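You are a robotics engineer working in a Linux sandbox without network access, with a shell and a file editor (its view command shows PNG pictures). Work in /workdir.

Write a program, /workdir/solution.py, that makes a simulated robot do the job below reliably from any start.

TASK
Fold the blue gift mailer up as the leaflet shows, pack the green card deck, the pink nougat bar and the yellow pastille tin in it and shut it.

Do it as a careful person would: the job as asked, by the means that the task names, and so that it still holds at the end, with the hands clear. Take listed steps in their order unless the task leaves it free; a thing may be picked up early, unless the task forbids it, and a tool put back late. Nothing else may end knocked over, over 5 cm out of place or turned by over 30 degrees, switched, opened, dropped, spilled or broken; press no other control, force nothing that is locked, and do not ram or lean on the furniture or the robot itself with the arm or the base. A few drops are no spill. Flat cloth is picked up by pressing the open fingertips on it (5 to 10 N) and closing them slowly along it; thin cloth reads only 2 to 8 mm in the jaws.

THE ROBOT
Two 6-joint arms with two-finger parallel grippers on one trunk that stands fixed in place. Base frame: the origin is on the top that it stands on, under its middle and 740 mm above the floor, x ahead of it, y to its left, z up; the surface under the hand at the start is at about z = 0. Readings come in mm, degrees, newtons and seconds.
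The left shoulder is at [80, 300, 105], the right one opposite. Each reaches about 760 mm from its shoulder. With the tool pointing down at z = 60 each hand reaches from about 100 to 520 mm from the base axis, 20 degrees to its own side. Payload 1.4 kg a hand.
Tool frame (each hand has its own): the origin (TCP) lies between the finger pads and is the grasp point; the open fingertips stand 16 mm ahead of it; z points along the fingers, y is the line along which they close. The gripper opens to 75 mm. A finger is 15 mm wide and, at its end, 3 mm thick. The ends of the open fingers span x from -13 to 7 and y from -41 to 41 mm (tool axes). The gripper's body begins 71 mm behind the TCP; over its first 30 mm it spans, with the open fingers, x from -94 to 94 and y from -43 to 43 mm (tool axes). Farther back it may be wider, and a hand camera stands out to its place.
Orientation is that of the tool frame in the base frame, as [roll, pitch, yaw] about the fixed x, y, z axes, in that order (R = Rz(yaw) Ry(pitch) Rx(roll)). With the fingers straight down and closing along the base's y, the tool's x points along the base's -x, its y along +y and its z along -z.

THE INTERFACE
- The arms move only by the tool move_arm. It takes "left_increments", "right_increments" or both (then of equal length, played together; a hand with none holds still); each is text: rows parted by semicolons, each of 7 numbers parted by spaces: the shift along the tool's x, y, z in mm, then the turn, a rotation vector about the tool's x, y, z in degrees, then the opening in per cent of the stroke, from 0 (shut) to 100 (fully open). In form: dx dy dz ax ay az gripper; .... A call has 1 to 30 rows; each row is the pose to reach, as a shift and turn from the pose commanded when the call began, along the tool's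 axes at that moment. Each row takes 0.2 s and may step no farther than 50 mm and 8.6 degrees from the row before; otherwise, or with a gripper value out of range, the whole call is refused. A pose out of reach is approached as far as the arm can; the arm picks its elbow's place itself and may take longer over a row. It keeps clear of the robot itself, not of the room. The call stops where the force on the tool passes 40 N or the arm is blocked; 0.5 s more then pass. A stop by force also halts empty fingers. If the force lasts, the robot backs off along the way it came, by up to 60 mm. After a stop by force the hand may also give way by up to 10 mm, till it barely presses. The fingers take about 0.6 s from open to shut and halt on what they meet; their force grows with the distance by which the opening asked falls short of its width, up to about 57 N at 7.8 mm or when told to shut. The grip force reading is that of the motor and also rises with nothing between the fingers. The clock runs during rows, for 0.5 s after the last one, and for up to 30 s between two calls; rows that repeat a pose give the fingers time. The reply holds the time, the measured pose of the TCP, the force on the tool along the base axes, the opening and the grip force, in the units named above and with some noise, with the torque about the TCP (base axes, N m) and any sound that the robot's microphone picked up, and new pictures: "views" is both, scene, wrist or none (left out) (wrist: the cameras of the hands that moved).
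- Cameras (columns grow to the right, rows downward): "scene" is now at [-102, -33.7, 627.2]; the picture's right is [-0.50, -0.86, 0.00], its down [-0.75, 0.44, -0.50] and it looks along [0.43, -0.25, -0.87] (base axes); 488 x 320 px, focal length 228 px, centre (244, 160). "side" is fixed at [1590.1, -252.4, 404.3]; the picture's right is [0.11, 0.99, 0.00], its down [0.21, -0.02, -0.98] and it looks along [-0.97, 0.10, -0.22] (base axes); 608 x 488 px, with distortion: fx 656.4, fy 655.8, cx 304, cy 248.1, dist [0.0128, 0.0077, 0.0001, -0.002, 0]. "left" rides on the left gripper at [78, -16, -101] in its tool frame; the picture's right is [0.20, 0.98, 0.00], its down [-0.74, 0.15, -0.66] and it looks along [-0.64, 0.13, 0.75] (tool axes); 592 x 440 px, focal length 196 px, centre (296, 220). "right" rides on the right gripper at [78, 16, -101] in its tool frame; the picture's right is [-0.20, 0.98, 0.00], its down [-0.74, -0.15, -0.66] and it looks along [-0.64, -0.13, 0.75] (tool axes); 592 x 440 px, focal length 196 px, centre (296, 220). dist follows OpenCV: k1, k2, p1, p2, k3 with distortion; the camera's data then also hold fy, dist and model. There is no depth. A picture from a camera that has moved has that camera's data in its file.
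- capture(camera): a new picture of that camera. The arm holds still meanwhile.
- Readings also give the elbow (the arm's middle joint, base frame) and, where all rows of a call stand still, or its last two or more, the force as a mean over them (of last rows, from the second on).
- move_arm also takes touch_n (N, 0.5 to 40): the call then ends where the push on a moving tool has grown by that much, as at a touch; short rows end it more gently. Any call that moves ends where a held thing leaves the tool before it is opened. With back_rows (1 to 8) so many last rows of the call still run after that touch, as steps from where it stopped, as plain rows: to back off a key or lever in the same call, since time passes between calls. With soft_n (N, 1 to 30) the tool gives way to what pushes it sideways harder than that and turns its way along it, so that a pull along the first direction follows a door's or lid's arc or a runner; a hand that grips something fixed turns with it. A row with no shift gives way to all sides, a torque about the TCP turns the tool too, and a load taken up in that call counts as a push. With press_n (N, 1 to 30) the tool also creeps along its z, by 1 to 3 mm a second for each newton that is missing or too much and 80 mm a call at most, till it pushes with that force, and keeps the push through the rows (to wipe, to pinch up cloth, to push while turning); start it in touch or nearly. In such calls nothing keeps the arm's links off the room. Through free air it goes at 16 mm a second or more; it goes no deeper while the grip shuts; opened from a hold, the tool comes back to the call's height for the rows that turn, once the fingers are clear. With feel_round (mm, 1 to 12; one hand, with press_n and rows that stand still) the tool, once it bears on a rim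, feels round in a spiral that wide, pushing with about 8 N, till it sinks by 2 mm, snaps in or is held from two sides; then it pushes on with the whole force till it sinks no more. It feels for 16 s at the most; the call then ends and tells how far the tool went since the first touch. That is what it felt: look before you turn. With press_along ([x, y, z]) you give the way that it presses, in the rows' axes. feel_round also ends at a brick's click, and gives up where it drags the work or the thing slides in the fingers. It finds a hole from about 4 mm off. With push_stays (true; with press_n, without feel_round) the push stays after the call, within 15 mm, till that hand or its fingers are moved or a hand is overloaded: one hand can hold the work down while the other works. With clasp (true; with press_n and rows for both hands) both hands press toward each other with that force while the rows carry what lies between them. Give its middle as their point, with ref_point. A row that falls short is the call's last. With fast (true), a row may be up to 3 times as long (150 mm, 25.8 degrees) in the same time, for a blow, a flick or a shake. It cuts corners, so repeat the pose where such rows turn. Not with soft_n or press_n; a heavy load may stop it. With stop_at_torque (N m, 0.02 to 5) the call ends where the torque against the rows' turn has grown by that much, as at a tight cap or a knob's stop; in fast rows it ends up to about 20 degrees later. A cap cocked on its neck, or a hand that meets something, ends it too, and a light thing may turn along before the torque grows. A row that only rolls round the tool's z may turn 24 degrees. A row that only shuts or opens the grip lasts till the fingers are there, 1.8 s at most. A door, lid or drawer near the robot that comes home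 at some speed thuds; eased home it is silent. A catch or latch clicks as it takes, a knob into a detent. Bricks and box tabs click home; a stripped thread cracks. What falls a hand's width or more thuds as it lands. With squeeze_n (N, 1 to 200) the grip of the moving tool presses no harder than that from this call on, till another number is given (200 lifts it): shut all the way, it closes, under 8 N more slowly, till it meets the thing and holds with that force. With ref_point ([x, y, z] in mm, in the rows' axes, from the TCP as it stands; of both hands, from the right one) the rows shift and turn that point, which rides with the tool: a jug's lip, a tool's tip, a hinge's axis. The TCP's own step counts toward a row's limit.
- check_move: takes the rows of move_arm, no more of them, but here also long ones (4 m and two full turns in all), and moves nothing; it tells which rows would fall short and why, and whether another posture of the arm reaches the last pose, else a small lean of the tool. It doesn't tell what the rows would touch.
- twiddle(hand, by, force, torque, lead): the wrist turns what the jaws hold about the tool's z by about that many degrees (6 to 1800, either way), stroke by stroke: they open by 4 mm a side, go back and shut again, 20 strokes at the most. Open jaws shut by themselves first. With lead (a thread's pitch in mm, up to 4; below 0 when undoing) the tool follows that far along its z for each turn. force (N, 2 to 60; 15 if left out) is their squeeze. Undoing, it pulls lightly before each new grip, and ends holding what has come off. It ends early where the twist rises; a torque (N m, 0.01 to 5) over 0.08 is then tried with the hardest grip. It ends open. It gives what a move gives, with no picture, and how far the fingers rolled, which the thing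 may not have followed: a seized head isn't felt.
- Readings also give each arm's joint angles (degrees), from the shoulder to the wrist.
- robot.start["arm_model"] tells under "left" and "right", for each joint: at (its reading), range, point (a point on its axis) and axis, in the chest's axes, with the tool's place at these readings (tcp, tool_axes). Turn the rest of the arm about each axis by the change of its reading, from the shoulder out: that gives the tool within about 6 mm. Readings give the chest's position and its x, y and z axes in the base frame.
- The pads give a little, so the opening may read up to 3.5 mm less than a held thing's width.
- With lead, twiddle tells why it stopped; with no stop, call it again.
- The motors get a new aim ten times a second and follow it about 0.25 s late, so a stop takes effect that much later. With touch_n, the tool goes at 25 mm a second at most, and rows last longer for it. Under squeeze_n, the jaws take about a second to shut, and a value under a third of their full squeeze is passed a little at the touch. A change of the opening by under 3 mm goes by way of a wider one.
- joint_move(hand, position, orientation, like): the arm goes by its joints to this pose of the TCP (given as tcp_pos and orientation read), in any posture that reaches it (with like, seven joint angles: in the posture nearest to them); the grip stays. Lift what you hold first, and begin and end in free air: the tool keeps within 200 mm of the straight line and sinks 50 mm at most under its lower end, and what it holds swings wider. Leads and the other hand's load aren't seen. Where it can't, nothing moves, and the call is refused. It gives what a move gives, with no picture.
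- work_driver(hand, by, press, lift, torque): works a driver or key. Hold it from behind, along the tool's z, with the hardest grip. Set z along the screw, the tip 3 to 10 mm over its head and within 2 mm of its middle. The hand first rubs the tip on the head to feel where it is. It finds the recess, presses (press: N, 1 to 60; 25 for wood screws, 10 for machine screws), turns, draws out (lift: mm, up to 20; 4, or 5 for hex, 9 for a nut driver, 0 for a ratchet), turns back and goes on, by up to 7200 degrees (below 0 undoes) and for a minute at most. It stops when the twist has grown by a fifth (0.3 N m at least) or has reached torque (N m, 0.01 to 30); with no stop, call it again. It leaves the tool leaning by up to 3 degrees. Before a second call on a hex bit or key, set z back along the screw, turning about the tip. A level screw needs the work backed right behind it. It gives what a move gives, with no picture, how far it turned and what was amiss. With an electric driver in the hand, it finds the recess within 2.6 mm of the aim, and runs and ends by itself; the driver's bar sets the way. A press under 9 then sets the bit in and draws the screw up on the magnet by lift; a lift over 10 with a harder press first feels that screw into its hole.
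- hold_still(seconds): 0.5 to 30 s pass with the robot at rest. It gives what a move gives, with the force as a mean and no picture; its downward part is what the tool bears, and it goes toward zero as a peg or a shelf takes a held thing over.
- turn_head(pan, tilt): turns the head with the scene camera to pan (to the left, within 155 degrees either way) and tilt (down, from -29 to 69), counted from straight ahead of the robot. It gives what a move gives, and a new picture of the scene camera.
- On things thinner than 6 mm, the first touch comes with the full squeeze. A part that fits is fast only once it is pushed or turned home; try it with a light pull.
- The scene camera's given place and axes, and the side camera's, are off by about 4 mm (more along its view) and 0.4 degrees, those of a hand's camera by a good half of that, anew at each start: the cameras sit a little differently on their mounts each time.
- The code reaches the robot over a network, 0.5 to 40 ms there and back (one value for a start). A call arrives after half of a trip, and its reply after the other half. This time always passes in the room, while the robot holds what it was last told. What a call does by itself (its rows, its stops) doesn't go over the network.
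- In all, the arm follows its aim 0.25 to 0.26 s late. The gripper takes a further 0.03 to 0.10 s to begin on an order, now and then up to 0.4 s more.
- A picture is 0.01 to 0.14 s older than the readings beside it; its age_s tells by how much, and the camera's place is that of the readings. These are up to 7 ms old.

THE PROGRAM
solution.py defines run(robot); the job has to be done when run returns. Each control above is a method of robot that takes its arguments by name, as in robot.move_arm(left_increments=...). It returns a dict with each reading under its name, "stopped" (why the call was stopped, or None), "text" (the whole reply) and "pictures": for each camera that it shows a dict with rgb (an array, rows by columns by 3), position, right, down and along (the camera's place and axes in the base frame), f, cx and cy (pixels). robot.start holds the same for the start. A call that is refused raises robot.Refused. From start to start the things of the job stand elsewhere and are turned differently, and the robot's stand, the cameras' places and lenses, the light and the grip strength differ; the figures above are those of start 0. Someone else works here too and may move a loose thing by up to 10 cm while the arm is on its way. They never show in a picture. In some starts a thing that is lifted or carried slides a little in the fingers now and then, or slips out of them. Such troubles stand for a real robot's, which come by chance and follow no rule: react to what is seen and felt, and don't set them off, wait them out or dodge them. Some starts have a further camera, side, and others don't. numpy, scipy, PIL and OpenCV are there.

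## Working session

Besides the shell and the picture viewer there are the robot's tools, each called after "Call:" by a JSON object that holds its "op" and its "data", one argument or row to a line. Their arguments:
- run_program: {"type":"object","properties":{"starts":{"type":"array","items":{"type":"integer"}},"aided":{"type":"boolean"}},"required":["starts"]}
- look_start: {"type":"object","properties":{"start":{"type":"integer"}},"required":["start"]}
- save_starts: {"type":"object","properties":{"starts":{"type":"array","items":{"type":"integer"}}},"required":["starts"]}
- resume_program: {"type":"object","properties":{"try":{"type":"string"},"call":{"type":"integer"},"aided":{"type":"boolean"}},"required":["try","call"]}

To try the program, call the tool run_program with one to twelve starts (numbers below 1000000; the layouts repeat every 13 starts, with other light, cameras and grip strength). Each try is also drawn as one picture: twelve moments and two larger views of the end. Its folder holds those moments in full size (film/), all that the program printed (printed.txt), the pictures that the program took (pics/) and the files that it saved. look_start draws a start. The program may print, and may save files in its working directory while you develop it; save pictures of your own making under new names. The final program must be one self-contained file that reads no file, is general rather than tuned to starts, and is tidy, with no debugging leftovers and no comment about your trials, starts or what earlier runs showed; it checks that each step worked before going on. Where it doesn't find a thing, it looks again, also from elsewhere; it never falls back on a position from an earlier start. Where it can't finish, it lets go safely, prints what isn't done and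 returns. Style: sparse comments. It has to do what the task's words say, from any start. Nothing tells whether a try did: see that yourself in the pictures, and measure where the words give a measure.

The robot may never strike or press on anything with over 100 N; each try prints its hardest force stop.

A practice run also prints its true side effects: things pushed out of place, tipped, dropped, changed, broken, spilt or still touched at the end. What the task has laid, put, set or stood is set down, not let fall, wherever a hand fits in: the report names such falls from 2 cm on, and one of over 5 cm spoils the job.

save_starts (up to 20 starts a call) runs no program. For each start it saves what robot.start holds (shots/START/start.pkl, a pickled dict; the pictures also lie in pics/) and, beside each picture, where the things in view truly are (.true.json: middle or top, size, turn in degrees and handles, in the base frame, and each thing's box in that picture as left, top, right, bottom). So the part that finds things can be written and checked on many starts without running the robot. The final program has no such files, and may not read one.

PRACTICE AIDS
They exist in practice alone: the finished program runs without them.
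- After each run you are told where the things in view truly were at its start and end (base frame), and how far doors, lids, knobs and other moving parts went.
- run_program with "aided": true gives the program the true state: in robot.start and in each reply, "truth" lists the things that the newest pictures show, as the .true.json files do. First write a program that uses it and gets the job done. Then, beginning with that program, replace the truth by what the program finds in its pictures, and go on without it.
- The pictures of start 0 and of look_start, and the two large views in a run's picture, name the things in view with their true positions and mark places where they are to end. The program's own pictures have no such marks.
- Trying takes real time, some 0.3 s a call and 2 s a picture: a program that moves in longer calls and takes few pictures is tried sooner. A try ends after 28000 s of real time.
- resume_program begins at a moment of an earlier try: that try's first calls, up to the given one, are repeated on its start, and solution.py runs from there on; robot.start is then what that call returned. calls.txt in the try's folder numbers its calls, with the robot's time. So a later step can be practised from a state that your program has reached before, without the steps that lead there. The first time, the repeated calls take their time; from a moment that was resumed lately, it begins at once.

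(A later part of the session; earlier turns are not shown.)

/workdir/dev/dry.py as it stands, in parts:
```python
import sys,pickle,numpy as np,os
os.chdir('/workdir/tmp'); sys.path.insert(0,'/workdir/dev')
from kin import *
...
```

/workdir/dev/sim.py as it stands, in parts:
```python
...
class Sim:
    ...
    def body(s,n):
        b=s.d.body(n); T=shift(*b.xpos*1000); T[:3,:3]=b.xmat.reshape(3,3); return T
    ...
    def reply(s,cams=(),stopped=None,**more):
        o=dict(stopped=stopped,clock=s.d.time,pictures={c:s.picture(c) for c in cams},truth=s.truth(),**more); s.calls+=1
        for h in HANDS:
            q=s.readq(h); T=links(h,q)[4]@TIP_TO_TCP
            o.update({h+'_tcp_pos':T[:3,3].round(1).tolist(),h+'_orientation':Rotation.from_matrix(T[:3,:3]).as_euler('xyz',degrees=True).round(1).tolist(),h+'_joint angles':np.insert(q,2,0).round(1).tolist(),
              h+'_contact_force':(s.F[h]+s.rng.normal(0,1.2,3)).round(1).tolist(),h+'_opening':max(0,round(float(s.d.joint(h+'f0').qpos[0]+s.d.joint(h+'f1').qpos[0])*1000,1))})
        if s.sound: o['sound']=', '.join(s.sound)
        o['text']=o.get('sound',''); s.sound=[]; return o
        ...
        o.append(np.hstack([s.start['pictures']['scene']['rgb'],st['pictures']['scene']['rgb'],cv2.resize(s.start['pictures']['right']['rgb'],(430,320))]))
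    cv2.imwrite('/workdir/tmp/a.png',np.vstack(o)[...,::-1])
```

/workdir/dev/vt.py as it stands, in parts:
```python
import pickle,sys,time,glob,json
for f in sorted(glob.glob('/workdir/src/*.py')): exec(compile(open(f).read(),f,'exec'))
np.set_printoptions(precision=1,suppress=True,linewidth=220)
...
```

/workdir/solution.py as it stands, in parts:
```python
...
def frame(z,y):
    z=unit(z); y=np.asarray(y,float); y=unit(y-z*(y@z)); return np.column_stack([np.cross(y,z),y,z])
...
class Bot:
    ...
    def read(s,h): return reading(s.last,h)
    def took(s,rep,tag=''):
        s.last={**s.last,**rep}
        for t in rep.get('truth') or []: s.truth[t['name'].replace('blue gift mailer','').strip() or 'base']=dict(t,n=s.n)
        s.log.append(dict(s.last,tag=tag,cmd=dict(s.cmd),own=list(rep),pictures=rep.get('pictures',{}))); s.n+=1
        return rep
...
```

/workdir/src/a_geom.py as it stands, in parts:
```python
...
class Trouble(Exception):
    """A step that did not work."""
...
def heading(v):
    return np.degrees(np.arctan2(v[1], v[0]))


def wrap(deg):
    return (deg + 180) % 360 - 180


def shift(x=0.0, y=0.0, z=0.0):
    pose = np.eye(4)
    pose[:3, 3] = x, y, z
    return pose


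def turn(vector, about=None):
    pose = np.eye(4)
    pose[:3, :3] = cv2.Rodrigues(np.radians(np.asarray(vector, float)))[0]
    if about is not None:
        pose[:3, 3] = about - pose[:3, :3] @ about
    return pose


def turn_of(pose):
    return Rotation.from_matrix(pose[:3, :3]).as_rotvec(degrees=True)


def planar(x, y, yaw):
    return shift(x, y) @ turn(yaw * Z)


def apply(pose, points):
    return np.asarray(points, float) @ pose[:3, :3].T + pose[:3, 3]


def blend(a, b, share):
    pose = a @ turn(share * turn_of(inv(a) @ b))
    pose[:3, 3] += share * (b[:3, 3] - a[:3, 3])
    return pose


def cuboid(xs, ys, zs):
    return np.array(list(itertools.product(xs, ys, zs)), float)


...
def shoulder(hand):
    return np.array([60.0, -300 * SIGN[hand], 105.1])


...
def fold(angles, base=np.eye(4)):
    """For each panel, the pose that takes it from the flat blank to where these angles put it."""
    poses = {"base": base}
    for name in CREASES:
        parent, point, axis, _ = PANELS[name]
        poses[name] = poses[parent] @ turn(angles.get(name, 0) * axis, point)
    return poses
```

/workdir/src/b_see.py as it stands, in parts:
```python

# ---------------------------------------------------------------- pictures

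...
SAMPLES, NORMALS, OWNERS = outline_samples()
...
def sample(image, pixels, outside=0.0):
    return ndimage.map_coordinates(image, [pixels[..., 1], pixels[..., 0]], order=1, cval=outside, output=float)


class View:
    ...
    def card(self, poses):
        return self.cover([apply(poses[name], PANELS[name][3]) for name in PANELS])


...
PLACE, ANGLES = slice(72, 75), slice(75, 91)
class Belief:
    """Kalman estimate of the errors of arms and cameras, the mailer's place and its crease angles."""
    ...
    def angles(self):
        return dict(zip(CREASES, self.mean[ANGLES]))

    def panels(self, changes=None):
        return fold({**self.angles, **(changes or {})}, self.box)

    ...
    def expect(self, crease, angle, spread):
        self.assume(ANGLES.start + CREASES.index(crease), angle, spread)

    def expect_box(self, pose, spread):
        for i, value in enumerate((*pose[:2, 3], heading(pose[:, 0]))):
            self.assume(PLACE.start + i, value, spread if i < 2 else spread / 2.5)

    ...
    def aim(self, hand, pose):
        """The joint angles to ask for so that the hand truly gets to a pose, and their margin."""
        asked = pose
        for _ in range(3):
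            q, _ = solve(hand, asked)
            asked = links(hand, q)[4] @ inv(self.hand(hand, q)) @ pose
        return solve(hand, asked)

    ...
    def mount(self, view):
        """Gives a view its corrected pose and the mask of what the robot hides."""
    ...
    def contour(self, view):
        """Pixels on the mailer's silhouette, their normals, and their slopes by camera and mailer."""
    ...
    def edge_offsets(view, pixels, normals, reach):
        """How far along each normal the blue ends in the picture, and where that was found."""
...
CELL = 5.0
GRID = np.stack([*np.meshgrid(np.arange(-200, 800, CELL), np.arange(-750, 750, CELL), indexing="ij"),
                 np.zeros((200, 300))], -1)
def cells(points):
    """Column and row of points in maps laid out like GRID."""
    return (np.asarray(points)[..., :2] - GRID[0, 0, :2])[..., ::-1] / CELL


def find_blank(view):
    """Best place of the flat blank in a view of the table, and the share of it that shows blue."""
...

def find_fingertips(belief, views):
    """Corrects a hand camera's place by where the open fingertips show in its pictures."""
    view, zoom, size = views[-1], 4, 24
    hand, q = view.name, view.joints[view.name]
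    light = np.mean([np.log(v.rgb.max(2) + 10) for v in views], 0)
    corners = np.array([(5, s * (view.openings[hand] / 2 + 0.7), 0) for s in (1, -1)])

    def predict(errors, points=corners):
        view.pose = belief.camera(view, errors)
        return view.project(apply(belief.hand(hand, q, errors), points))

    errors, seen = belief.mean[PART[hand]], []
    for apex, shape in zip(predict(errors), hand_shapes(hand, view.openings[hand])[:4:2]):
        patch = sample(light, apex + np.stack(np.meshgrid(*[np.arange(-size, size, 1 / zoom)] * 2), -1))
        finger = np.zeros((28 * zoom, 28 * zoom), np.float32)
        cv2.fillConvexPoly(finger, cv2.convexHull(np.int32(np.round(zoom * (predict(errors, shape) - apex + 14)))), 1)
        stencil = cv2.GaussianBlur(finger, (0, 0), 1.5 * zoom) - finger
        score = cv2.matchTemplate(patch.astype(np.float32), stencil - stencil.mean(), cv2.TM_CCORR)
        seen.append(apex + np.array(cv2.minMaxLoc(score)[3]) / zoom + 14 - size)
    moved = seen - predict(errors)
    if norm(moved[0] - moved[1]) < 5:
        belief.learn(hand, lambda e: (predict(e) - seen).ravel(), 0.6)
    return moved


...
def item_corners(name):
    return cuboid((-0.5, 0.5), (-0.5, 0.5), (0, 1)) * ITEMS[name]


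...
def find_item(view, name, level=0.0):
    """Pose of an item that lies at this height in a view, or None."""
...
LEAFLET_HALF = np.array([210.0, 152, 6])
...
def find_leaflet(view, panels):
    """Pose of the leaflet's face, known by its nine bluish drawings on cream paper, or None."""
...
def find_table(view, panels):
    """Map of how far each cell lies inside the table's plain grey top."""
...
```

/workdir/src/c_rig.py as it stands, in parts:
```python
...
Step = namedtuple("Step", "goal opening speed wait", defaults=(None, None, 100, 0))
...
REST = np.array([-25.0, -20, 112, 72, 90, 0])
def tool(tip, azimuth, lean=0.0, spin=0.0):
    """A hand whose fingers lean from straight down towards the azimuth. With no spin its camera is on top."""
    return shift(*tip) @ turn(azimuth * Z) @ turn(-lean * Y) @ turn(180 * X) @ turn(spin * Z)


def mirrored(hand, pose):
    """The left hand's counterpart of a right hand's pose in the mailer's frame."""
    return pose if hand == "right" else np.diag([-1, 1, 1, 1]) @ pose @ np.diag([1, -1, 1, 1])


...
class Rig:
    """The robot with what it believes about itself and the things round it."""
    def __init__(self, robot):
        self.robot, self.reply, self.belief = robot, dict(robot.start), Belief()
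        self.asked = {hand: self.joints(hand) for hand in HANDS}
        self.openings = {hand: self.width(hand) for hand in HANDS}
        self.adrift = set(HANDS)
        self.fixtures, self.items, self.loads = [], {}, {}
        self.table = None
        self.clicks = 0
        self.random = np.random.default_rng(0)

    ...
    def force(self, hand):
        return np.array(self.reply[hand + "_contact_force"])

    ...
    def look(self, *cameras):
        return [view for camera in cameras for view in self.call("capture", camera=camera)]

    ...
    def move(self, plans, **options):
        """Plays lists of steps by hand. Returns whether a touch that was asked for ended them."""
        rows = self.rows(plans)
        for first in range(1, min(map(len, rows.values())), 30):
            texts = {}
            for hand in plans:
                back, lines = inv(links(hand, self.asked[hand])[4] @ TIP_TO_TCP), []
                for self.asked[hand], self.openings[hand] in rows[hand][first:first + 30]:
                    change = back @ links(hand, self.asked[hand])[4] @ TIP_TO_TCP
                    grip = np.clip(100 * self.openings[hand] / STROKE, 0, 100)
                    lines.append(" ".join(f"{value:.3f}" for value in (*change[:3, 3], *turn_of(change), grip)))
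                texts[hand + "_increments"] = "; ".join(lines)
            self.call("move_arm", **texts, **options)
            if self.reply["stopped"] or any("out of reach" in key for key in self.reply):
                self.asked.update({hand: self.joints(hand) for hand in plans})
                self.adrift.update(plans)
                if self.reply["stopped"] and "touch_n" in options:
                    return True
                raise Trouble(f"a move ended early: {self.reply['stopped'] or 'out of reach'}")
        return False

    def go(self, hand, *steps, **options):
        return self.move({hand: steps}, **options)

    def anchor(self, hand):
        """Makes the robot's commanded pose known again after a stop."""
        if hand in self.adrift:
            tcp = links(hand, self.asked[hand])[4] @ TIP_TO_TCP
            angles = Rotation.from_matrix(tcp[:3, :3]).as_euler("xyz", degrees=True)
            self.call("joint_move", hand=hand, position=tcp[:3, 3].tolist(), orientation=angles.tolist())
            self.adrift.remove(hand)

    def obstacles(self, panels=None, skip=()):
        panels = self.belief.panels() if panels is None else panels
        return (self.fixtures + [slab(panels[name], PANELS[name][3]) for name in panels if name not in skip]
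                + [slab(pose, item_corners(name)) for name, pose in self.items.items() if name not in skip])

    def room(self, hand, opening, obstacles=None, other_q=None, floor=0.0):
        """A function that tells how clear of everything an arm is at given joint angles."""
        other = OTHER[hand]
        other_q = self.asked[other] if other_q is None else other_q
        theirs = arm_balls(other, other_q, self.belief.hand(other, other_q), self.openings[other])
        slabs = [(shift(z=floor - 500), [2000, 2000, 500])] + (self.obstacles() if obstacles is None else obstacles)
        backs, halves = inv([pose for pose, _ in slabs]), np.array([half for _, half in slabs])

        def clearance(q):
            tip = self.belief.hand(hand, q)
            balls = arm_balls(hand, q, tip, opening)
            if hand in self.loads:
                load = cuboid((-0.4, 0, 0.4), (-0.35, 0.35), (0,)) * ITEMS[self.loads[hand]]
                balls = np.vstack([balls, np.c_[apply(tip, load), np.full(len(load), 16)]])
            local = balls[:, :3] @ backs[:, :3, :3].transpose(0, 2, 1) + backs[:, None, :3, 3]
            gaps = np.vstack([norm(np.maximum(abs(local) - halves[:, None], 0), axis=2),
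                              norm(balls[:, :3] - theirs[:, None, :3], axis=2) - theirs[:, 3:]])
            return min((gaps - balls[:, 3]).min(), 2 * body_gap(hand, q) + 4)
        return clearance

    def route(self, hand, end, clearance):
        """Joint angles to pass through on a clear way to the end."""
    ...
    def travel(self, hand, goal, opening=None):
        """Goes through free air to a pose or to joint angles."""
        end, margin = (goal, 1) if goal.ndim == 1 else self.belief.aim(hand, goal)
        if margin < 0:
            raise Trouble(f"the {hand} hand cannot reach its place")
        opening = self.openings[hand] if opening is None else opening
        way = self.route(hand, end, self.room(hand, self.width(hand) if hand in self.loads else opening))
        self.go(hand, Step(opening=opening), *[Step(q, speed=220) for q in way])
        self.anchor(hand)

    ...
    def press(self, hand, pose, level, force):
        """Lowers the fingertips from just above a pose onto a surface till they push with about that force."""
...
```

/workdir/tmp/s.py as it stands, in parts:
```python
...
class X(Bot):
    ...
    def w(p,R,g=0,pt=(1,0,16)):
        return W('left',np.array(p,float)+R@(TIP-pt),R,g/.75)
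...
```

```bash
cd /workdir && cat > src/d_start.py <<'E'


# ---------------------------------------------------------------- finding and shifting things

HEAD = (0, 62)
FLAT = np.vstack([SAMPLES[::3], cuboid(range(-60, 61, 40), range(-100, 281, 40), (PIVOT,))])


def survey(rig):
    """Draws the arms back and finds the blank, the table, the leaflet and the items."""
    rig.move({hand: [Step(np.r_[rig.asked[hand][0], REST[1:]], STROKE, 200), Step(REST, speed=200)] for hand in HANDS})
    for hand in HANDS:
        rig.anchor(hand)
    view = locate_blank(rig)
    rig.table = find_table(view, rig.belief.panels())
    leaflet = find_leaflet(view, rig.belief.panels())
    if leaflet is not None:
        rig.fixtures.append((leaflet @ shift(z=-60), LEAFLET_HALF + 60 * Z))
    for hand in HANDS:
        calibrate(rig, hand)
    views = rig.look("scene")
    rig.belief.fit(views)
    note_items(rig, views)


def locate_blank(rig):
    for pan, tilt in (HEAD, (-35, 55), (35, 55)):
        view, = rig.call("turn_head", pan=pan, tilt=tilt)
        pose, share = find_blank(view)
        rig.belief.expect_box(pose, 10)
        if share > 0.35 and rig.belief.fit([view]) > 0.6:
            if (pan, tilt) != HEAD:
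                rig.call("turn_head", pan=HEAD[0], tilt=HEAD[1])
            return view
    raise Trouble("the mailer is not in sight")


def check(rig, *cameras, moved=0.0):
    """Brings the mailer's place and angles up to date, searching wider if it is not where it was."""
    belief, views = rig.belief, rig.look(*cameras)
    belief.cov[PLACE, PLACE] += np.diag([1, 1, 0.16]) * moved ** 2
    before = belief.mean.copy(), belief.cov.copy()
    if belief.fit(views) < 0.55:
        belief.mean, belief.cov = before
        head = [view for view in views if view.name == "scene"] or rig.look("scene")
        belief.expect_box(find_moved(belief.mount(head[0]), belief), 8)
        belief.fit(head)
        belief.fit(views)
    return views


def calibrate(rig, hand):
    """Learns an arm's errors from pictures of the blank taken in different postures."""
    middle = apply(rig.belief.box, 60 * Y)
    outward = (middle - shoulder(hand)) * [1, 1, 0]
    clearance, views = rig.room(hand, STROKE, floor=50), []
    for azimuth, lean, spin in ((0, 10, 180), (70, 25, 200), (-70, 25, 160), (0, 40, 180)):
        pose = tool((0, 0, 0), heading(outward) + azimuth, lean, spin)
        sight = pose[:3, :3] @ [-0.64, 0, 0.75]
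        camera = apply(pose, [77, 0, -117]) + 95 * Z
        tip = middle - camera + sight * camera[2] / sight[2] + 95 * Z
        options = [shift(*tip + outward * way / norm(outward)) @ pose for way in (0, -50, 50, -100, 100, -150, 150, -220)]
        ease, pose = rig.best(options, lambda option: rig.ease(hand, [option], clearance))
        if ease > 4:
            rig.travel(hand, pose)
            views += check(rig, hand)
    if views:
        find_fingertips(rig.belief, views)
        note_items(rig, [rig.belief.mount(view) for view in views])
    rig.travel(hand, REST)


def note_items(rig, views):
    for view, name in itertools.product(views, ITEMS):
        pose = None if name in rig.packed else find_item(view, name)
        if pose is not None:
            rig.items[name] = pose


def seek(rig, name):
    """Looks for an item with the head, and then with the hands' cameras all round."""
    rig.items.pop(name, None)
    for swing in (REST[0], -60, 10, 45):
        for hand in HANDS:
            joints = np.r_[swing, REST[1:]]
            if rig.room(hand, STROKE)(joints) > 5:
                rig.travel(hand, joints, STROKE)
        for camera in ("scene", *HANDS):
            note_items(rig, rig.look(camera))
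            if name in rig.items:
                return
    raise Trouble(f"the {name} is not in sight")


GRIP_HEIGHT = 4.0
GRASPS = [tool(GRIP_HEIGHT * Z, azimuth, lean, 180) for lean in (0, 15, -15, 30) for azimuth in (0, 180)]


def handling_ease(rig, hand, name, pose):
    clearance = rig.room(hand, ITEMS[name][1] + 12, rig.obstacles(skip=[name]), REST, floor=-20)
    return rig.ease(hand, [shift(z=height) @ pose for height in (12, 60)], clearance)


def pick(rig, name, hands=HANDS):
    """Takes an item off the table. Returns the hand and its pose in the item's frame."""
    width = ITEMS[name][1]
    for _ in range(6):
        if name not in rig.items:
            seek(rig, name)
        pose = rig.items[name]
        near = sorted(hands, key=lambda hand: norm(pose[:3, 3] - shoulder(hand)))
        _, (hand, grasp) = rig.best(itertools.product(near, GRASPS),
                                    lambda option: handling_ease(rig, option[0], name, pose @ option[1]))
        rig.travel(OTHER[hand], REST)
        rig.travel(hand, shift(z=55) @ pose @ grasp, STROKE)
        seen = find_item(rig.look(hand)[0], name)
        if seen is None:
            del rig.items[name]
            continue
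        rig.items[name] = seen = seen @ turn(180 * Z * (seen[:, 0] @ pose[:, 0] < 0))
        if norm((seen - pose)[:3, 3]) > 25 or rig.ease(hand, [seen @ grasp, shift(z=50) @ seen @ grasp]) < 0:
            hands = HANDS
            continue
        rig.go(hand, Step(shift(z=25) @ seen @ grasp, min(STROKE, width + 22)), Step(seen @ grasp, speed=60, wait=0.2),
               Step(opening=0, wait=1), Step(shift(z=50) @ seen @ grasp), squeeze_n=30)
        del rig.items[name]
        if holds(rig, hand, name):
            rig.loads[hand] = name
            return hand, grasp
        rig.go(hand, Step(opening=STROKE))
    raise Trouble(f"the {name} could not be picked up")


def holds(rig, hand, name):
    return abs(rig.width(hand) - ITEMS[name][1] + 1) < 6


def set_down(rig, hand, pose, above, gap):
    """Carries a hand's load to a pose and lets go there. Returns whether it got there."""
    name = rig.loads[hand]
    try:
        rig.travel(hand, shift(z=above) @ pose)
        if holds(rig, hand, name):
            rig.go(hand, Step(shift(z=12) @ pose), Step(shift(z=-1.5) @ pose, speed=30))
    except Trouble:
        if holds(rig, hand, name):
            raise
    arrived = holds(rig, hand, name)
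    del rig.loads[hand]
    rig.go(hand, Step(opening=ITEMS[name][1] + gap, wait=0.6), Step(shift(z=above) @ pose if arrived else None))
    return arrived


def inside_table(rig, points):
    return sample(rig.table, cells(points))


def fixture_gap(rig, points):
    return min([norm(np.maximum(abs(apply(inv(pose), points)) - half, 0), axis=1).min()
                for pose, half in rig.fixtures], default=np.inf)


def clear_area(rig, boxes):
    """Sets aside the items that lie where the flat blank would be at any of these poses."""
    taken = np.ones(GRID.shape[:2], np.uint8)
    for box, (_, _, _, outline) in itertools.product(boxes, PANELS.values()):
        cv2.fillConvexPoly(taken, np.int32(np.round(cells(apply(box, outline)))), 0)
    away = CELL * ndimage.distance_transform_edt(taken)
    for name in list(ITEMS) * 3:
        if name not in rig.items:
            seek(rig, name)
        corners, origin = item_corners(name), rig.items[name][:3, 3]
        if sample(away, cells(apply(rig.items[name], corners)), 99).min() > 18:
            continue
        spots = GRID[::4, ::4][(away[::4, ::4] > 55) & (rig.table[::4, ::4] > 45)]
        spots = [spot for spot in spots if norm(spot) > 120
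                 and all(norm(spot - pose[:3, 3]) > 115 for other, pose in rig.items.items() if other != name)]
        spots.sort(key=lambda spot: norm(spot - origin) - 4 * min(inside_table(rig, spot[None])[0], 110))

        def places(hands):
            return [(hand, planar(*spot[:2], heading(spot - shoulder(hand)))) for spot in spots for hand in hands
                    if norm(origin - shoulder(hand)) < 520 and 200 < norm((spot - shoulder(hand))[:2]) < 480]

        def fits(hand, place, grasp):
            gap = sample(away, cells(apply(place, corners)), 99).min() - 25
            return gap if gap < 0 else min(gap, handling_ease(rig, hand, name, place @ grasp))

        hand, grasp = pick(rig, name, rig.best(places(HANDS), lambda option: fits(*option, GRASPS[0]))[1][:1])
        grasp = turn(180 * Z * (grasp[0, 0] > 0)) @ grasp
        _, (_, place) = rig.best(places([hand]), lambda option: fits(*option, grasp))
        if set_down(rig, hand, place @ grasp, 50, 16):
            rig.items[name] = place


def slide_way(rig, goal):
    """Poses on a way for the flat blank that keeps it off the leaflet, the robot's feet and the table's edge."""
    start = rig.belief.box
    feet = np.array([[0, 0, 0], *[shoulder(hand) * [1, 1, 0] for hand in HANDS]])

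    def way(bow):
        return [shift(*4 * share * (1 - share) * bow) @ blend(start, goal, share) for share in np.linspace(0, 1, 17)]

    def cost(bow):
        total = norm(bow) / 2
        for box in way(bow):
            points = apply(box, FLAT)
            total += 5 * max(0, 25 - fixture_gap(rig, points)) + max(0, 70 - norm(points - feet[:, None], axis=2).min())
            total += 3 * max(0, 90 - inside_table(rig, apply(box, [30 * Y]))[0])
        return total

    return way(min(cuboid(range(-120, 121, 30), range(-120, 121, 30), (0,)), key=cost))


def slide(rig, goal):
    """Slides the flat blank to a pose with two fingertips pressed on it."""
    for _ in range(8):
        miss = inv(rig.belief.box) @ goal
        if norm(miss[:3, 3]) < 8 and abs(turn_of(miss)[2]) < 2.5:
            return
        way = slide_way(rig, goal)
        clear_area(rig, way + [STATION[side] for side in HANDS])
        rooms = {hand: rig.room(hand, STROKE, rig.fixtures, REST, floor=-20) for hand in HANDS}

        def length(option):
            hand, grip = option
            if rig.ease(hand, [shift(z=30) @ way[0] @ grip], rooms[hand]) < 6:
                return 0
            return next((i for i, box in enumerate(way) if rig.ease(hand, [box @ grip], rooms[hand]) < 6
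                         or inside_table(rig, (box @ grip)[None, :3, 3])[0] < 55), len(way))

        hands = sorted(HANDS, key=lambda hand: abs(norm(way[8][:3, 3] - shoulder(hand)) - 340))
        count, (hand, grip) = rig.best(
            [(hand, tool((x, y, CARD), azimuth)) for x, y in ((0, 15), (0, 90), (0, 170), (125, 0), (-125, 0), (0, -80))
             for hand in hands for azimuth in range(0, 360, 30)], length, len(way))
        if count < 2:
            break
        rig.travel(OTHER[hand], REST)
        rig.travel(hand, shift(z=30) @ way[0] @ grip, STROKE)
        check(rig, hand)
        if norm((rig.belief.box - way[0])[:3, 3]) > 10:
            continue
        rig.press(hand, way[0] @ grip, CARD, 10)
        rig.go(hand, *[Step(shift(z=-4) @ box @ grip, speed=80) for box in way[1:count]],
               Step(shift(z=60) @ way[count - 1] @ grip))
        rig.belief.expect_box(way[count - 1], 12)
        check(rig, "scene", hand)
    raise Trouble("the blank could not be slid to where both hands reach it")
E
cat > src/e_fold.py <<'E'


# ---------------------------------------------------------------- folding

# Where the mailer stands while each side is folded.
STATION = {"right": planar(210, 60, -90), "left": planar(210, -60, -90)}
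PIN = tool((-12, 40, CARD + 3), 0, 42, 180)
WALK_OPENING = 44


def front_walk():
    """A right hand's steps in which one fingertip lifts the front edge by friction and the other gets under it."""
    def at(finger, x, y, z, yaw, roll, lean):
        pose = turn(yaw * Z) @ turn(roll * Y) @ tool((0, 0, 0), 90, lean)
        return shift(x, y - 127, z) @ pose @ shift(-5, -finger * (WALK_OPENING / 2 + 1))

    return [Step(at(-1, 19, -4, 0, -5, -3, 0)),
            Step(at(-1, 19, 11, 0.5, -5, -3, 0), speed=15),
            Step(at(-1, 19, 11, 6, -5, 2, 0), speed=10),
            Step(at(-1, 19, 12, 15, -5, 15, 2), speed=12),
            Step(at(1, 63, 14, 3, 10, 15, 8), speed=20),
            Step(at(1, 63, 13, 9, 12, 15, 28), speed=30),
            Step(at(1, 63, 19, 13, 12, 0, 28), speed=40)]


def front_arc(angles):
    return [tool((40, -54 - 54 * cos(a) - 4 * sin(a), PIVOT + 54 * sin(a) - 4 * cos(a)), 90,
                 np.interp(a, (30, 110), (28, 5))) for a in angles]


def flat_place(rig):
    """A pose for the blank at which one hand can pin it and the other fold its front wall, and that hand."""
    def ease(option):
        box, hand = option
        other = OTHER[hand]
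        gap = min(fixture_gap(rig, apply(box, FLAT)) - 12, inside_table(rig, apply(box, PANELS["base"][3])).min() - 10)
        if gap < 10:
            return gap - 50
        pin = box @ mirrored(hand, PIN)
        poses = [step.goal for step in front_walk()[::-2]] + front_arc((20, 60, 100, 137))
        clearance = rig.room(hand, 20, rig.fixtures, rig.belief.aim(other, pin)[0], floor=-20)
        return min(rig.ease(other, [pin, shift(z=40) @ pin]),
                   rig.ease(hand, [box @ mirrored(hand, pose) for pose in poses], clearance))

    places = sorted(itertools.product(range(200, 281, 20), range(-140, 261, 20)), key=lambda p: 2 * p[0] + abs(p[1]))
    return rig.best([(planar(x, y, -90), hand) for x, y in places for hand in HANDS], ease, 16)[1]


def fold_front(rig, hand):
    belief, other = rig.belief, OTHER[hand]

    def place(pose):
        return belief.box @ mirrored(hand, pose)

    rig.travel(hand, REST)
    rig.travel(other, shift(z=30) @ place(PIN), 16)
    check(rig, other, "scene", moved=1)
    rig.go(other, Step(shift(z=6) @ place(PIN)))
    rig.press(other, place(PIN), CARD, 18)
    walk = front_walk()
    for _ in range(5):
        rig.travel(hand, place(shift(0, -5, 30) @ walk[0].goal), WALK_OPENING)
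        check(rig, hand, moved=1)
        rig.go(hand, Step(shift(z=5) @ place(walk[0].goal), speed=60))
        rig.press(hand, place(walk[0].goal), 0, 0)
        rig.go(hand, *[step._replace(goal=place(step.goal)) for step in walk[1:]])
        if gauge(rig, "front", (0, 40), hand) > 10:
            break
        rig.go(hand, Step(shift(z=20) @ rig.goal(hand)))
    else:
        raise Trouble("no finger got under the front wall")
    arc = [Step(place(pose), 0, 70) for pose in front_arc(range(20, 138, 13))]
    rig.go(hand, *arc, Step(wait=4), *arc[:3:-1], Step(place(shift(0, -10, 50) @ front_arc([60])[0])))
    gauge(rig, "front", (0, 100), hand, other)


def gauge(rig, crease, span, *cameras):
    """Measures a crease's angle, which may be anywhere in a span."""
    belief, views = rig.belief, rig.look(*cameras)
    angle = max(np.arange(span[0], span[1] + 1, 4), key=lambda a: agreement(views, belief.panels({crease: a})))
    belief.expect(crease, angle, 4)
    belief.cov[PLACE, PLACE] += np.diag([4, 4, 0.6])
    belief.fit(views)
    return belief.angles[crease]
E
python - <<'E'
s=open('/workdir/src/b_see.py').read()
s=s.replace('''def find_fingertips(''','''def agreement(views, panels):
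    """How much more blue than other colours shows where these panels would be."""
    return sum(((2 * view.blue - 1) * (view.card(panels) > view.hidden)).sum() for view in views)


def find_moved(view, belief):
    """Best place of the mailer, folded as it is, within a hand's length of where it was."""
    best = belief.box
    for steps, yaws in ((range(-120, 121, 20), range(-30, 31, 10)), (range(-15, 16, 5), range(-9, 10, 3))):
        best = max((best @ planar(*change) for change in itertools.product(steps, steps, yaws)),
                   key=lambda box: agreement([view], fold(belief.angles, box)))
    return best


def find_fingertips(''')
open('/workdir/src/b_see.py','w').write(s)
s=open('/workdir/src/c_rig.py').read()
s=s.replace("self.fixtures, self.items, self.loads = [], {}, {}","self.fixtures, self.items, self.loads, self.packed = [], {}, {}, []")
s=s.replace('''        way = self.route(''','''        if abs(end - self.asked[hand]).max() < 0.01 and opening == self.openings[hand]:
            return
        way = self.route(''')
open('/workdir/src/c_rig.py','w').write(s)
E
cat > src/h_run.py <<'E'


def raise_front(rig):
    goal, hand = flat_place(rig)
    slide(rig, goal)
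    fold_front(rig, hand)


STAGES = [("find the mailer", survey), ("fold the front wall up", raise_front)]


def run(robot):
    rig = Rig(robot)
    for index, (_, stage) in enumerate(STAGES):
        try:
            stage(rig)
        except (Trouble, robot.Refused) as trouble:
            print(f"Stopped because {trouble}. Not done: " + "; ".join(name for name, _ in STAGES[index:]))
            return
E
cat > dev/trace.py <<'E'


# ================= development tracing (not part of the final program)
import pickle, time, traceback, os, functools
np.set_printoptions(precision=1, suppress=True, linewidth=220)
DEV = dict(out=None, truth={}, n=0, log=[], depth=0, ims=[], dir='.', first=0, last=99, state=None)
def say(*a): print(' ' * DEV['depth'] + ' '.join(map(str, a)), file=DEV['out'], flush=True)
def short(n): return ''.join(w[0] for w in n.split()) if ' ' in n else n[0].upper()
TRUE_NAMES = {'front wall': 'front', 'back wall': 'back', 'tuck flap': 'tuck', 'lid tuck': 'tuck'}
for _s in HANDS: TRUE_NAMES.update({f'{_s} outer wall': f'{_s} outer', f'{_s} wall top': f'{_s} top', f'{_s} inner wall': f'{_s} inner', f'front {_s} ear': f'{_s} front ear', f'back {_s} ear': f'{_s} back ear', f'{_s} lid wing': f'{_s} wing', f'lid {_s} wing': f'{_s} wing'})
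def true_line(rig):
    T, B = DEV['truth'], rig.belief; b = T.get('base'); o = []
    if b and 'centre' in b: o.append('box %s err %s z%.0f t%s' % (B.mean[PLACE], np.r_[B.mean[PLACE][:2] - b['centre'][:2], wrap(B.mean[PLACE][2] - b['yaw'])], b['centre'][2], b.get('tilt')))
    for c in CREASES:
        t = T.get(c, {}).get('now', np.nan)
        if abs(t) > 2 or abs(B.angles[c]) > 2: o.append('%s %.0f/%.0f' % (short(c), B.angles[c], t))
    return ' '.join(o)
_call, _fit = Rig.call, Belief.fit
def call(self, control, **k):
    v = _call(self, control, **k); r = self.reply; DEV['n'] += 1; DEV['rig'] = self
    for t in r.get('truth') or []:
        n = t['name'].replace('blue gift mailer', '').strip() or 'base'; DEV['truth'][TRUE_NAMES.get(n, n)] = t
    odd = {a: b for a, b in r.items() if 'reach' in a or a == 'sound' or a == 'stopped' and b}
    if odd: say('!!', DEV['n'], odd)
    if control == 'move_arm' and DEV.get('moves'):
        say('m', DEV['n'], 't%.0f' % r['clock'], *['%s d%s F%s o%.1f' % (h[0], (self.pose(h) - self.goal(h))[:3, 3], self.force(h), self.width(h)) for h in HANDS if h + '_increments' in k or DEV['moves'] > 1])
    if not hasattr(self.robot, 'hits'): DEV['log'].append(dict(r, n=DEV['n'], mean=self.belief.mean.copy(), cov=self.belief.cov.astype(np.float32) if v else None, asked=dict(self.asked), pictures={a.name: r['pictures'][a.name] for a in v}))
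    return v
def fit(self, views):
    m = _fit(self, views); say('fit', DEV['n'], ''.join(v.name[0] for v in views), '%.2f' % m, true_line(DEV['rig']))
    for v in views:
        im = v.rgb[..., ::-1].astype(np.uint8).copy(); im[cv2.morphologyEx(v.hidden, cv2.MORPH_GRADIENT, np.ones((2, 2))) > 0] = (0, 255, 255); px, n, *_ = self.contour(v)
        if len(px):
            for p, f in zip(px, self.edge_offsets(v, px, n, np.full(len(px), 2.5))[1]): cv2.circle(im, tuple(np.round(p).astype(int)), 1, (0, 255, 0) if f else (0, 0, 255), -1)
        cv2.imwrite('%s/ov_%03d_%s.jpg' % (DEV['dir'], DEV['n'], v.name[0]), im if v.name == 'scene' else im[::-1, ::-1])
    return m
Rig.call, Belief.fit = call, fit
def brief(a):
    if isinstance(a, np.ndarray) and a.shape == (4, 4): return str(np.r_[a[:3, 3], heading(a[:, 0])].round())
    if isinstance(a, (list, tuple)): return '(' + ','.join(map(brief, a[:3])) + ')'
    return '%.1f' % a if isinstance(a, float) else str(a)[:30]
def traced(f):
    @functools.wraps(f)
    def g(rig, *a, **k):
        say('>', f.__name__, *map(brief, a), 'call', DEV['n'], 't%.0f' % rig.reply['clock']); DEV['depth'] += 1
        try: r = f(rig, *a, **k)
        finally: DEV['depth'] -= 1
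        if r is not None: say('<', f.__name__, brief(r))
        if hasattr(rig.robot, 'hits'):
            h = {k: round(v) for k, v in rig.robot.hits.items() if v > 1}; rig.robot.hits.clear()
            if h: say('  hits', h)
        return r
    return g
for _n, _f in list(globals().items()):
    if type(_f).__name__ == 'function' and _f.__code__.co_varnames[:1] == ('rig',) and _n not in ('true_line', 'check', 'holds', 'inside_table', 'fixture_gap', 'note_items', 'slide_way', 'clear_area') and 'ease' not in _n: globals()[_n] = traced(_f)
def run(robot):
    DEV['out'] = DEV['out'] or open(DEV['dir'] + '/out.txt', 'w'); rig = DEV['rig'] = Rig(robot)
    if DEV['state']:
        s = pickle.loads(DEV['state']); DEV['n'] = s.pop('n'); rig.belief.__dict__.update(s.pop('belief')); rig.__dict__.update(s)
    try:
        for i, (name, stage) in enumerate(STAGES):
            if not DEV['first'] <= i <= DEV['last']: continue
            t = time.process_time(); say('==', i, name); stage(rig)
            say('== done', i, 'call', DEV['n'], 't%.0f' % rig.reply['clock'], 'cpu%.0f' % (time.process_time() - t))
            s = {k: v for k, v in rig.__dict__.items() if k not in ('robot', 'reply')}; s.update(belief=rig.belief.__dict__, n=DEV['n']); pickle.dump(s, open(f"{DEV['dir']}/state{i + 1}.pkl", 'wb'))
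            if hasattr(robot, 'hits'): pickle.dump(robot.__dict__, open(f"{DEV['dir']}/sim{i + 1}.pkl", 'wb'))
        say('ALL DONE')
    except Exception: say('FAILED', traceback.format_exc()[-900:]); print('failed')
    finally:
        say('end', true_line(rig), {k.split()[-1]: (t.get('centre'), t.get('yaw'), t.get('tilt')) for k, t in DEV['truth'].items() if k in ITEMS}, [brief(p) for p, _ in rig.fixtures])
        if DEV['log']: pickle.dump(DEV['log'], open('log.pkl', 'wb'))
E
cat > rs <<'E'
#!/usr/bin/env python
"""replica run: rs seed [first [last]] [k=v sim options] ; film via ./film"""
import sys,os,glob,pickle
os.environ['OMP_NUM_THREADS']=os.environ['OPENBLAS_NUM_THREADS']='1'
sys.path.insert(0,'/workdir/dev'); import sim
sim.cv2.setNumThreads(1)
a=[x for x in sys.argv[1:] if '=' not in x]; kw={k:eval(v) for k,v in(x.split('=') for x in sys.argv[1:] if '=' in x)}
seed=int(a[0]); first=int(a[1]) if a[1:] else 0; last=int(a[2]) if a[2:] else 99; d=f'/workdir/tmp/s{seed}'; os.makedirs(d,exist_ok=True)
G={}
for f in sorted(glob.glob('/workdir/src/*.py'))+([kw.pop('x')] if 'x' in kw else [])+['/workdir/dev/trace.py']: exec(compile(open(f).read(),f,'exec'),G)
G['DEV'].update(dir=d,first=first,last=last,moves=kw.pop('moves',0))
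if first:
    s=sim.Sim.__new__(sim.Sim); s.__dict__=pickle.load(open(f'{d}/sim{first}.pkl','rb')); s.__dict__.update(kw); s.start=s.reply(); G['DEV']['state']=open(f'{d}/state{first}.pkl','rb').read()
else:
    for f in glob.glob(d+'/*'): os.remove(f)
    s=sim.Sim(seed,**kw)
s.film=[s.d.time,.2]; s.frames=[]; G['run'](s); pickle.dump(s.__dict__,open(d+'/end.pkl','wb'))
E
cat > film <<'E'
#!/usr/bin/env python
"""film seed t0 t1 n [ex,ey,ez (box frame eye)] [ax,ay,az] [f]"""
import sys,pickle; sys.path.insert(0,'/workdir/dev'); from sim import *
a=sys.argv; s=Sim.__new__(Sim); s.__dict__=pickle.load(open(f'/workdir/tmp/s{a[1]}/end.pkl','rb')); ims=[]; B=None
for t in np.linspace(float(a[2]),float(a[3]),int(a[4])):
    tt,q=min(s.frames,key=lambda f:abs(f[0]-t)); s.d.qpos[:]=q; mujoco.mj_kinematics(s.m,s.d)
    if B is None: B=s.body('base'); B=planar(*B[:2,3],-90)
    im=s.view(apply(B,eval(a[5]) if a[5:] else (200,-420,330)),apply(B,eval(a[6]) if a[6:] else (0,0,60)),float(a[7]) if a[7:] else 330,340,260).copy(); cv2.putText(im,'%.1f'%tt,(4,14),0,.5,(255,255,0)); ims.append(im)
while len(ims)%4: ims.append(im*0)
cv2.imwrite('/workdir/tmp/a.png',np.vstack([np.hstack(ims[i:i+4]) for i in range(0,len(ims),4)])[...,::-1])
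E
cat > mk <<'E'
#!/usr/bin/env python
"""mk [final | first last [rundir]] [x=extra.py] [moves=1]"""
import sys,glob,pickle
a=[x for x in sys.argv[1:] if '=' not in x]; kw=dict(x.split('=') for x in sys.argv[1:] if '=' in x)
s=''.join(open(f).read() for f in sorted(glob.glob('/workdir/src/*.py')))
if a!=['final']:
    s+=(open(kw['x']).read() if 'x' in kw else '')+open('/workdir/dev/trace.py').read()+f"DEV.update(first={a[0]},last={a[1]},moves={kw.get('moves',0)})\n"
    if a[2:]: b=open(f'/workdir/runs/{a[2]}/state{a[0]}.pkl','rb').read(); s+=f"DEV['state']={b!r}\n"; print('resume at call',pickle.loads(b)['n'])
open('/workdir/solution.py','w').write(s)
E
chmod +x rs film mk; grep -o '"name": "[^"]*"' shots/3/pics/000_scene.true.json | tr '\n' ' '; (time ./rs 3) 2>&1 | tail -5 & ./rs 12; wait; cat tmp/s3/out.txt tmp/s12/out.txt
```

```text
"name": "blue gift mailer" "name": "green card deck" "name": "blue gift mailer inside" "name": "pink nougat bar" "name": "yellow pastille tin" "name": "mailer leaflet" "name": "blue gift mailer left inner wall" "name": "blue gift mailer left wall top" "name": "blue gift mailer right lid wing" "name": "blue gift mailer left back ear" "name": "blue gift mailer left outer wall" "name": "blue gift mailer left lid wing" "name": "blue gift mailer right back ear" "name": "blue gift mailer right inner wall" "name": "blue gift mailer right wall top" "name": "blue gift mailer left front ear" failed
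failed

real	0m12.039s
user	0m11.609s
sys	0m0.145s
== 0 find the mailer
> locate_blank call 3 t4
 fit 4 s 1.00 box [ 176.3   53.2 -111.6] err [-7.7  1.2  0.4] z2 t0
< locate_blank <View object at 0x7fb2b2ad0590
> calibrate left call 4 t5
 fit 6 l 1.00 box [ 177.3   52.  -111.7] err [-6.7  0.   0.3] z2 t0
 fit 8 l 1.00 box [ 177.8   51.1 -111.8] err [-6.2 -0.9  0.2] z2 t0
> calibrate right call 9 t15
 fit 11 r 0.96 box [ 180.4   51.7 -111.7] err [-3.6 -0.3  0.3] z2 t0
fit 13 s 1.00 box [ 180.5   51.5 -111.7] err [-3.5 -0.5  0.3] z2 t0
== done 0 call 13 t21 cpu5
== 1 fold the front wall up
> flat_place call 13 t21
< flat_place ([200.  80.   0. -90.],left)
> slide [200.  80.   0. -90.] call 13 t21
 > pick green card deck (left) call 13 t21
 < pick (left,[   0.    0.    4. -180.])
   hits {'Lfin-deck': 4}
 > set_down left [ 400.  350.    4. -172.] 50 16 call 16 t27
 < set_down True
   hits {'Lfin-deck': 6}
 > pick yellow pastille tin (right) call 19 t33
 < pick (right,[   0.    0.    4. -180.])
   hits {'Rfin-tin': 6}
 > set_down right [ 340. -270.    4. -174.] 50 16 call 23 t44
  !! 24 {'stopped': 'stopped in row 15 (right hand): force'}
FAILED a
    if set_down(rig, hand, place @ grasp, 50, 16):
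       ~~~~~~~~^^^^^^^^^^^^^^^^^^^^^^^^^^^^^^^^^^
  File "/workdir/dev/trace.py", line 46, in g
    try: r = f(rig, *a, **k)
             ~^^^^^^^^^^^^^^
  File "/workdir/src/d_start.py", line 142, in set_down
    rig.travel(hand, shift(z=above) @ pose)
    ~~~~~~~~~~^^^^^^^^^^^^^^^^^^^^^^^^^^^^^
  File "/workdir/src/c_rig.py", line 212, in travel
    self.go(hand, Step(opening=opening), *[Step(q, speed=220) for q in way])
    ~~~~~~~^^^^^^^^^^^^^^^^^^^^^^^^^^^^^^^^^^^^^^^^^^^^^^^^^^^^^^^^^^^^^^^^^
  File "/workdir/src/c_rig.py", line 139, in go
    return self.move({hand: steps}, **options)
           ~~~~~~~~~^^^^^^^^^^^^^^^^^^^^^^^^^^
  File "/workdir/src/c_rig.py", line 135, in move
    raise Trouble(f"a move ended early: {self.reply['stopped'] or 'out of reach'}")
Trouble: a move ended early: stopped in row 15 (right hand): force

end box [ 180.5   51.5 -111.7] err [-3.5 -0.5  0.3] z2 t0 {'deck': ([402.8, 351.9, 8.0], np.float64(8.1), 0), 'bar': ([229.0, -412.0, 8.0], np.float64(85.0), 0), 'tin': ([299.7, -239.1, 66.2], np.float64(35.8), 7)} []
== 0 find the mailer
> locate_blank call 3 t4
 fit 4 s 1.00 box [ 406.6 -211.9  111.2] err [-0.4  0.1  0.2] z2 t0
< locate_blank <View object at 0x7f990d6e0590
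> calibrate left call 4 t5
 fit 6 l 1.00 box [ 406.8 -212.4  111.1] err [-0.2 -0.4  0.1] z2 t0
 fit 8 l 0.98 box [ 407.  -211.8  111.1] err [-0.   0.2  0.1] z2 t0
 fit 11 l 0.97 box [ 407.2 -211.9  111. ] err [0.2 0.1 0. ] z2 t0
> calibrate right call 12 t24
 fit 14 r 0.99 box [ 405.8 -213.2  111. ] err [-1.2 -1.2 -0. ] z2 t0
 fit 16 r 1.00 box [ 405.7 -213.4  110.9] err [-1.3 -1.4 -0.1] z2 t0
 fit 18 r 1.00 box [ 405.7 -213.6  110.9] err [-1.3 -1.6 -0.1] z2 t0
fit 20 s 1.00 box [ 405.9 -213.6  111. ] err [-1.1 -1.6 -0. ] z2 t0
== done 0 call 20 t35 cpu7
== 1 fold the front wall up
> flat_place call 20 t35
< flat_place ([260. -20.   0. -90.],right)
> slide [260. -20.   0. -90.] call 20 t35
 > pick pink nougat bar (left) call 20 t35
 < pick (left,[   0.    0.    4. -180.])
   hits {'Lfin-bar': 3}
 > set_down left [-80.  90.   4.  56.] 50 16 call 23 t43
  !! 24 {'stopped': 'stopped in row 4 (left hand): force'}
FAILED rea
    if set_down(rig, hand, place @ grasp, 50, 16):
       ~~~~~~~~^^^^^^^^^^^^^^^^^^^^^^^^^^^^^^^^^^
  File "/workdir/dev/trace.py", line 46, in g
    try: r = f(rig, *a, **k)
             ~^^^^^^^^^^^^^^
  File "/workdir/src/d_start.py", line 142, in set_down
    rig.travel(hand, shift(z=above) @ pose)
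    ~~~~~~~~~~^^^^^^^^^^^^^^^^^^^^^^^^^^^^^
  File "/workdir/src/c_rig.py", line 212, in travel
    self.go(hand, Step(opening=opening), *[Step(q, speed=220) for q in way])
    ~~~~~~~^^^^^^^^^^^^^^^^^^^^^^^^^^^^^^^^^^^^^^^^^^^^^^^^^^^^^^^^^^^^^^^^^
  File "/workdir/src/c_rig.py", line 139, in go
    return self.move({hand: steps}, **options)
           ~~~~~~~~~^^^^^^^^^^^^^^^^^^^^^^^^^^
  File "/workdir/src/c_rig.py", line 135, in move
    raise Trouble(f"a move ended early: {self.reply['stopped'] or 'out of reach'}")
Trouble: a move ended early: stopped in row 4 (left hand): force

end box [ 405.9 -213.6  111. ] err [-1.1 -1.6 -0. ] z2 t0 {'deck': ([445.0, -538.0, 8.0], np.float64(-100.0), 0), 'bar': ([45.3, -134.2, 62.7], np.float64(-166.7), 3), 'tin': ([235.0, 76.0, 8.0], np.float64(101.0), 0)} []
```

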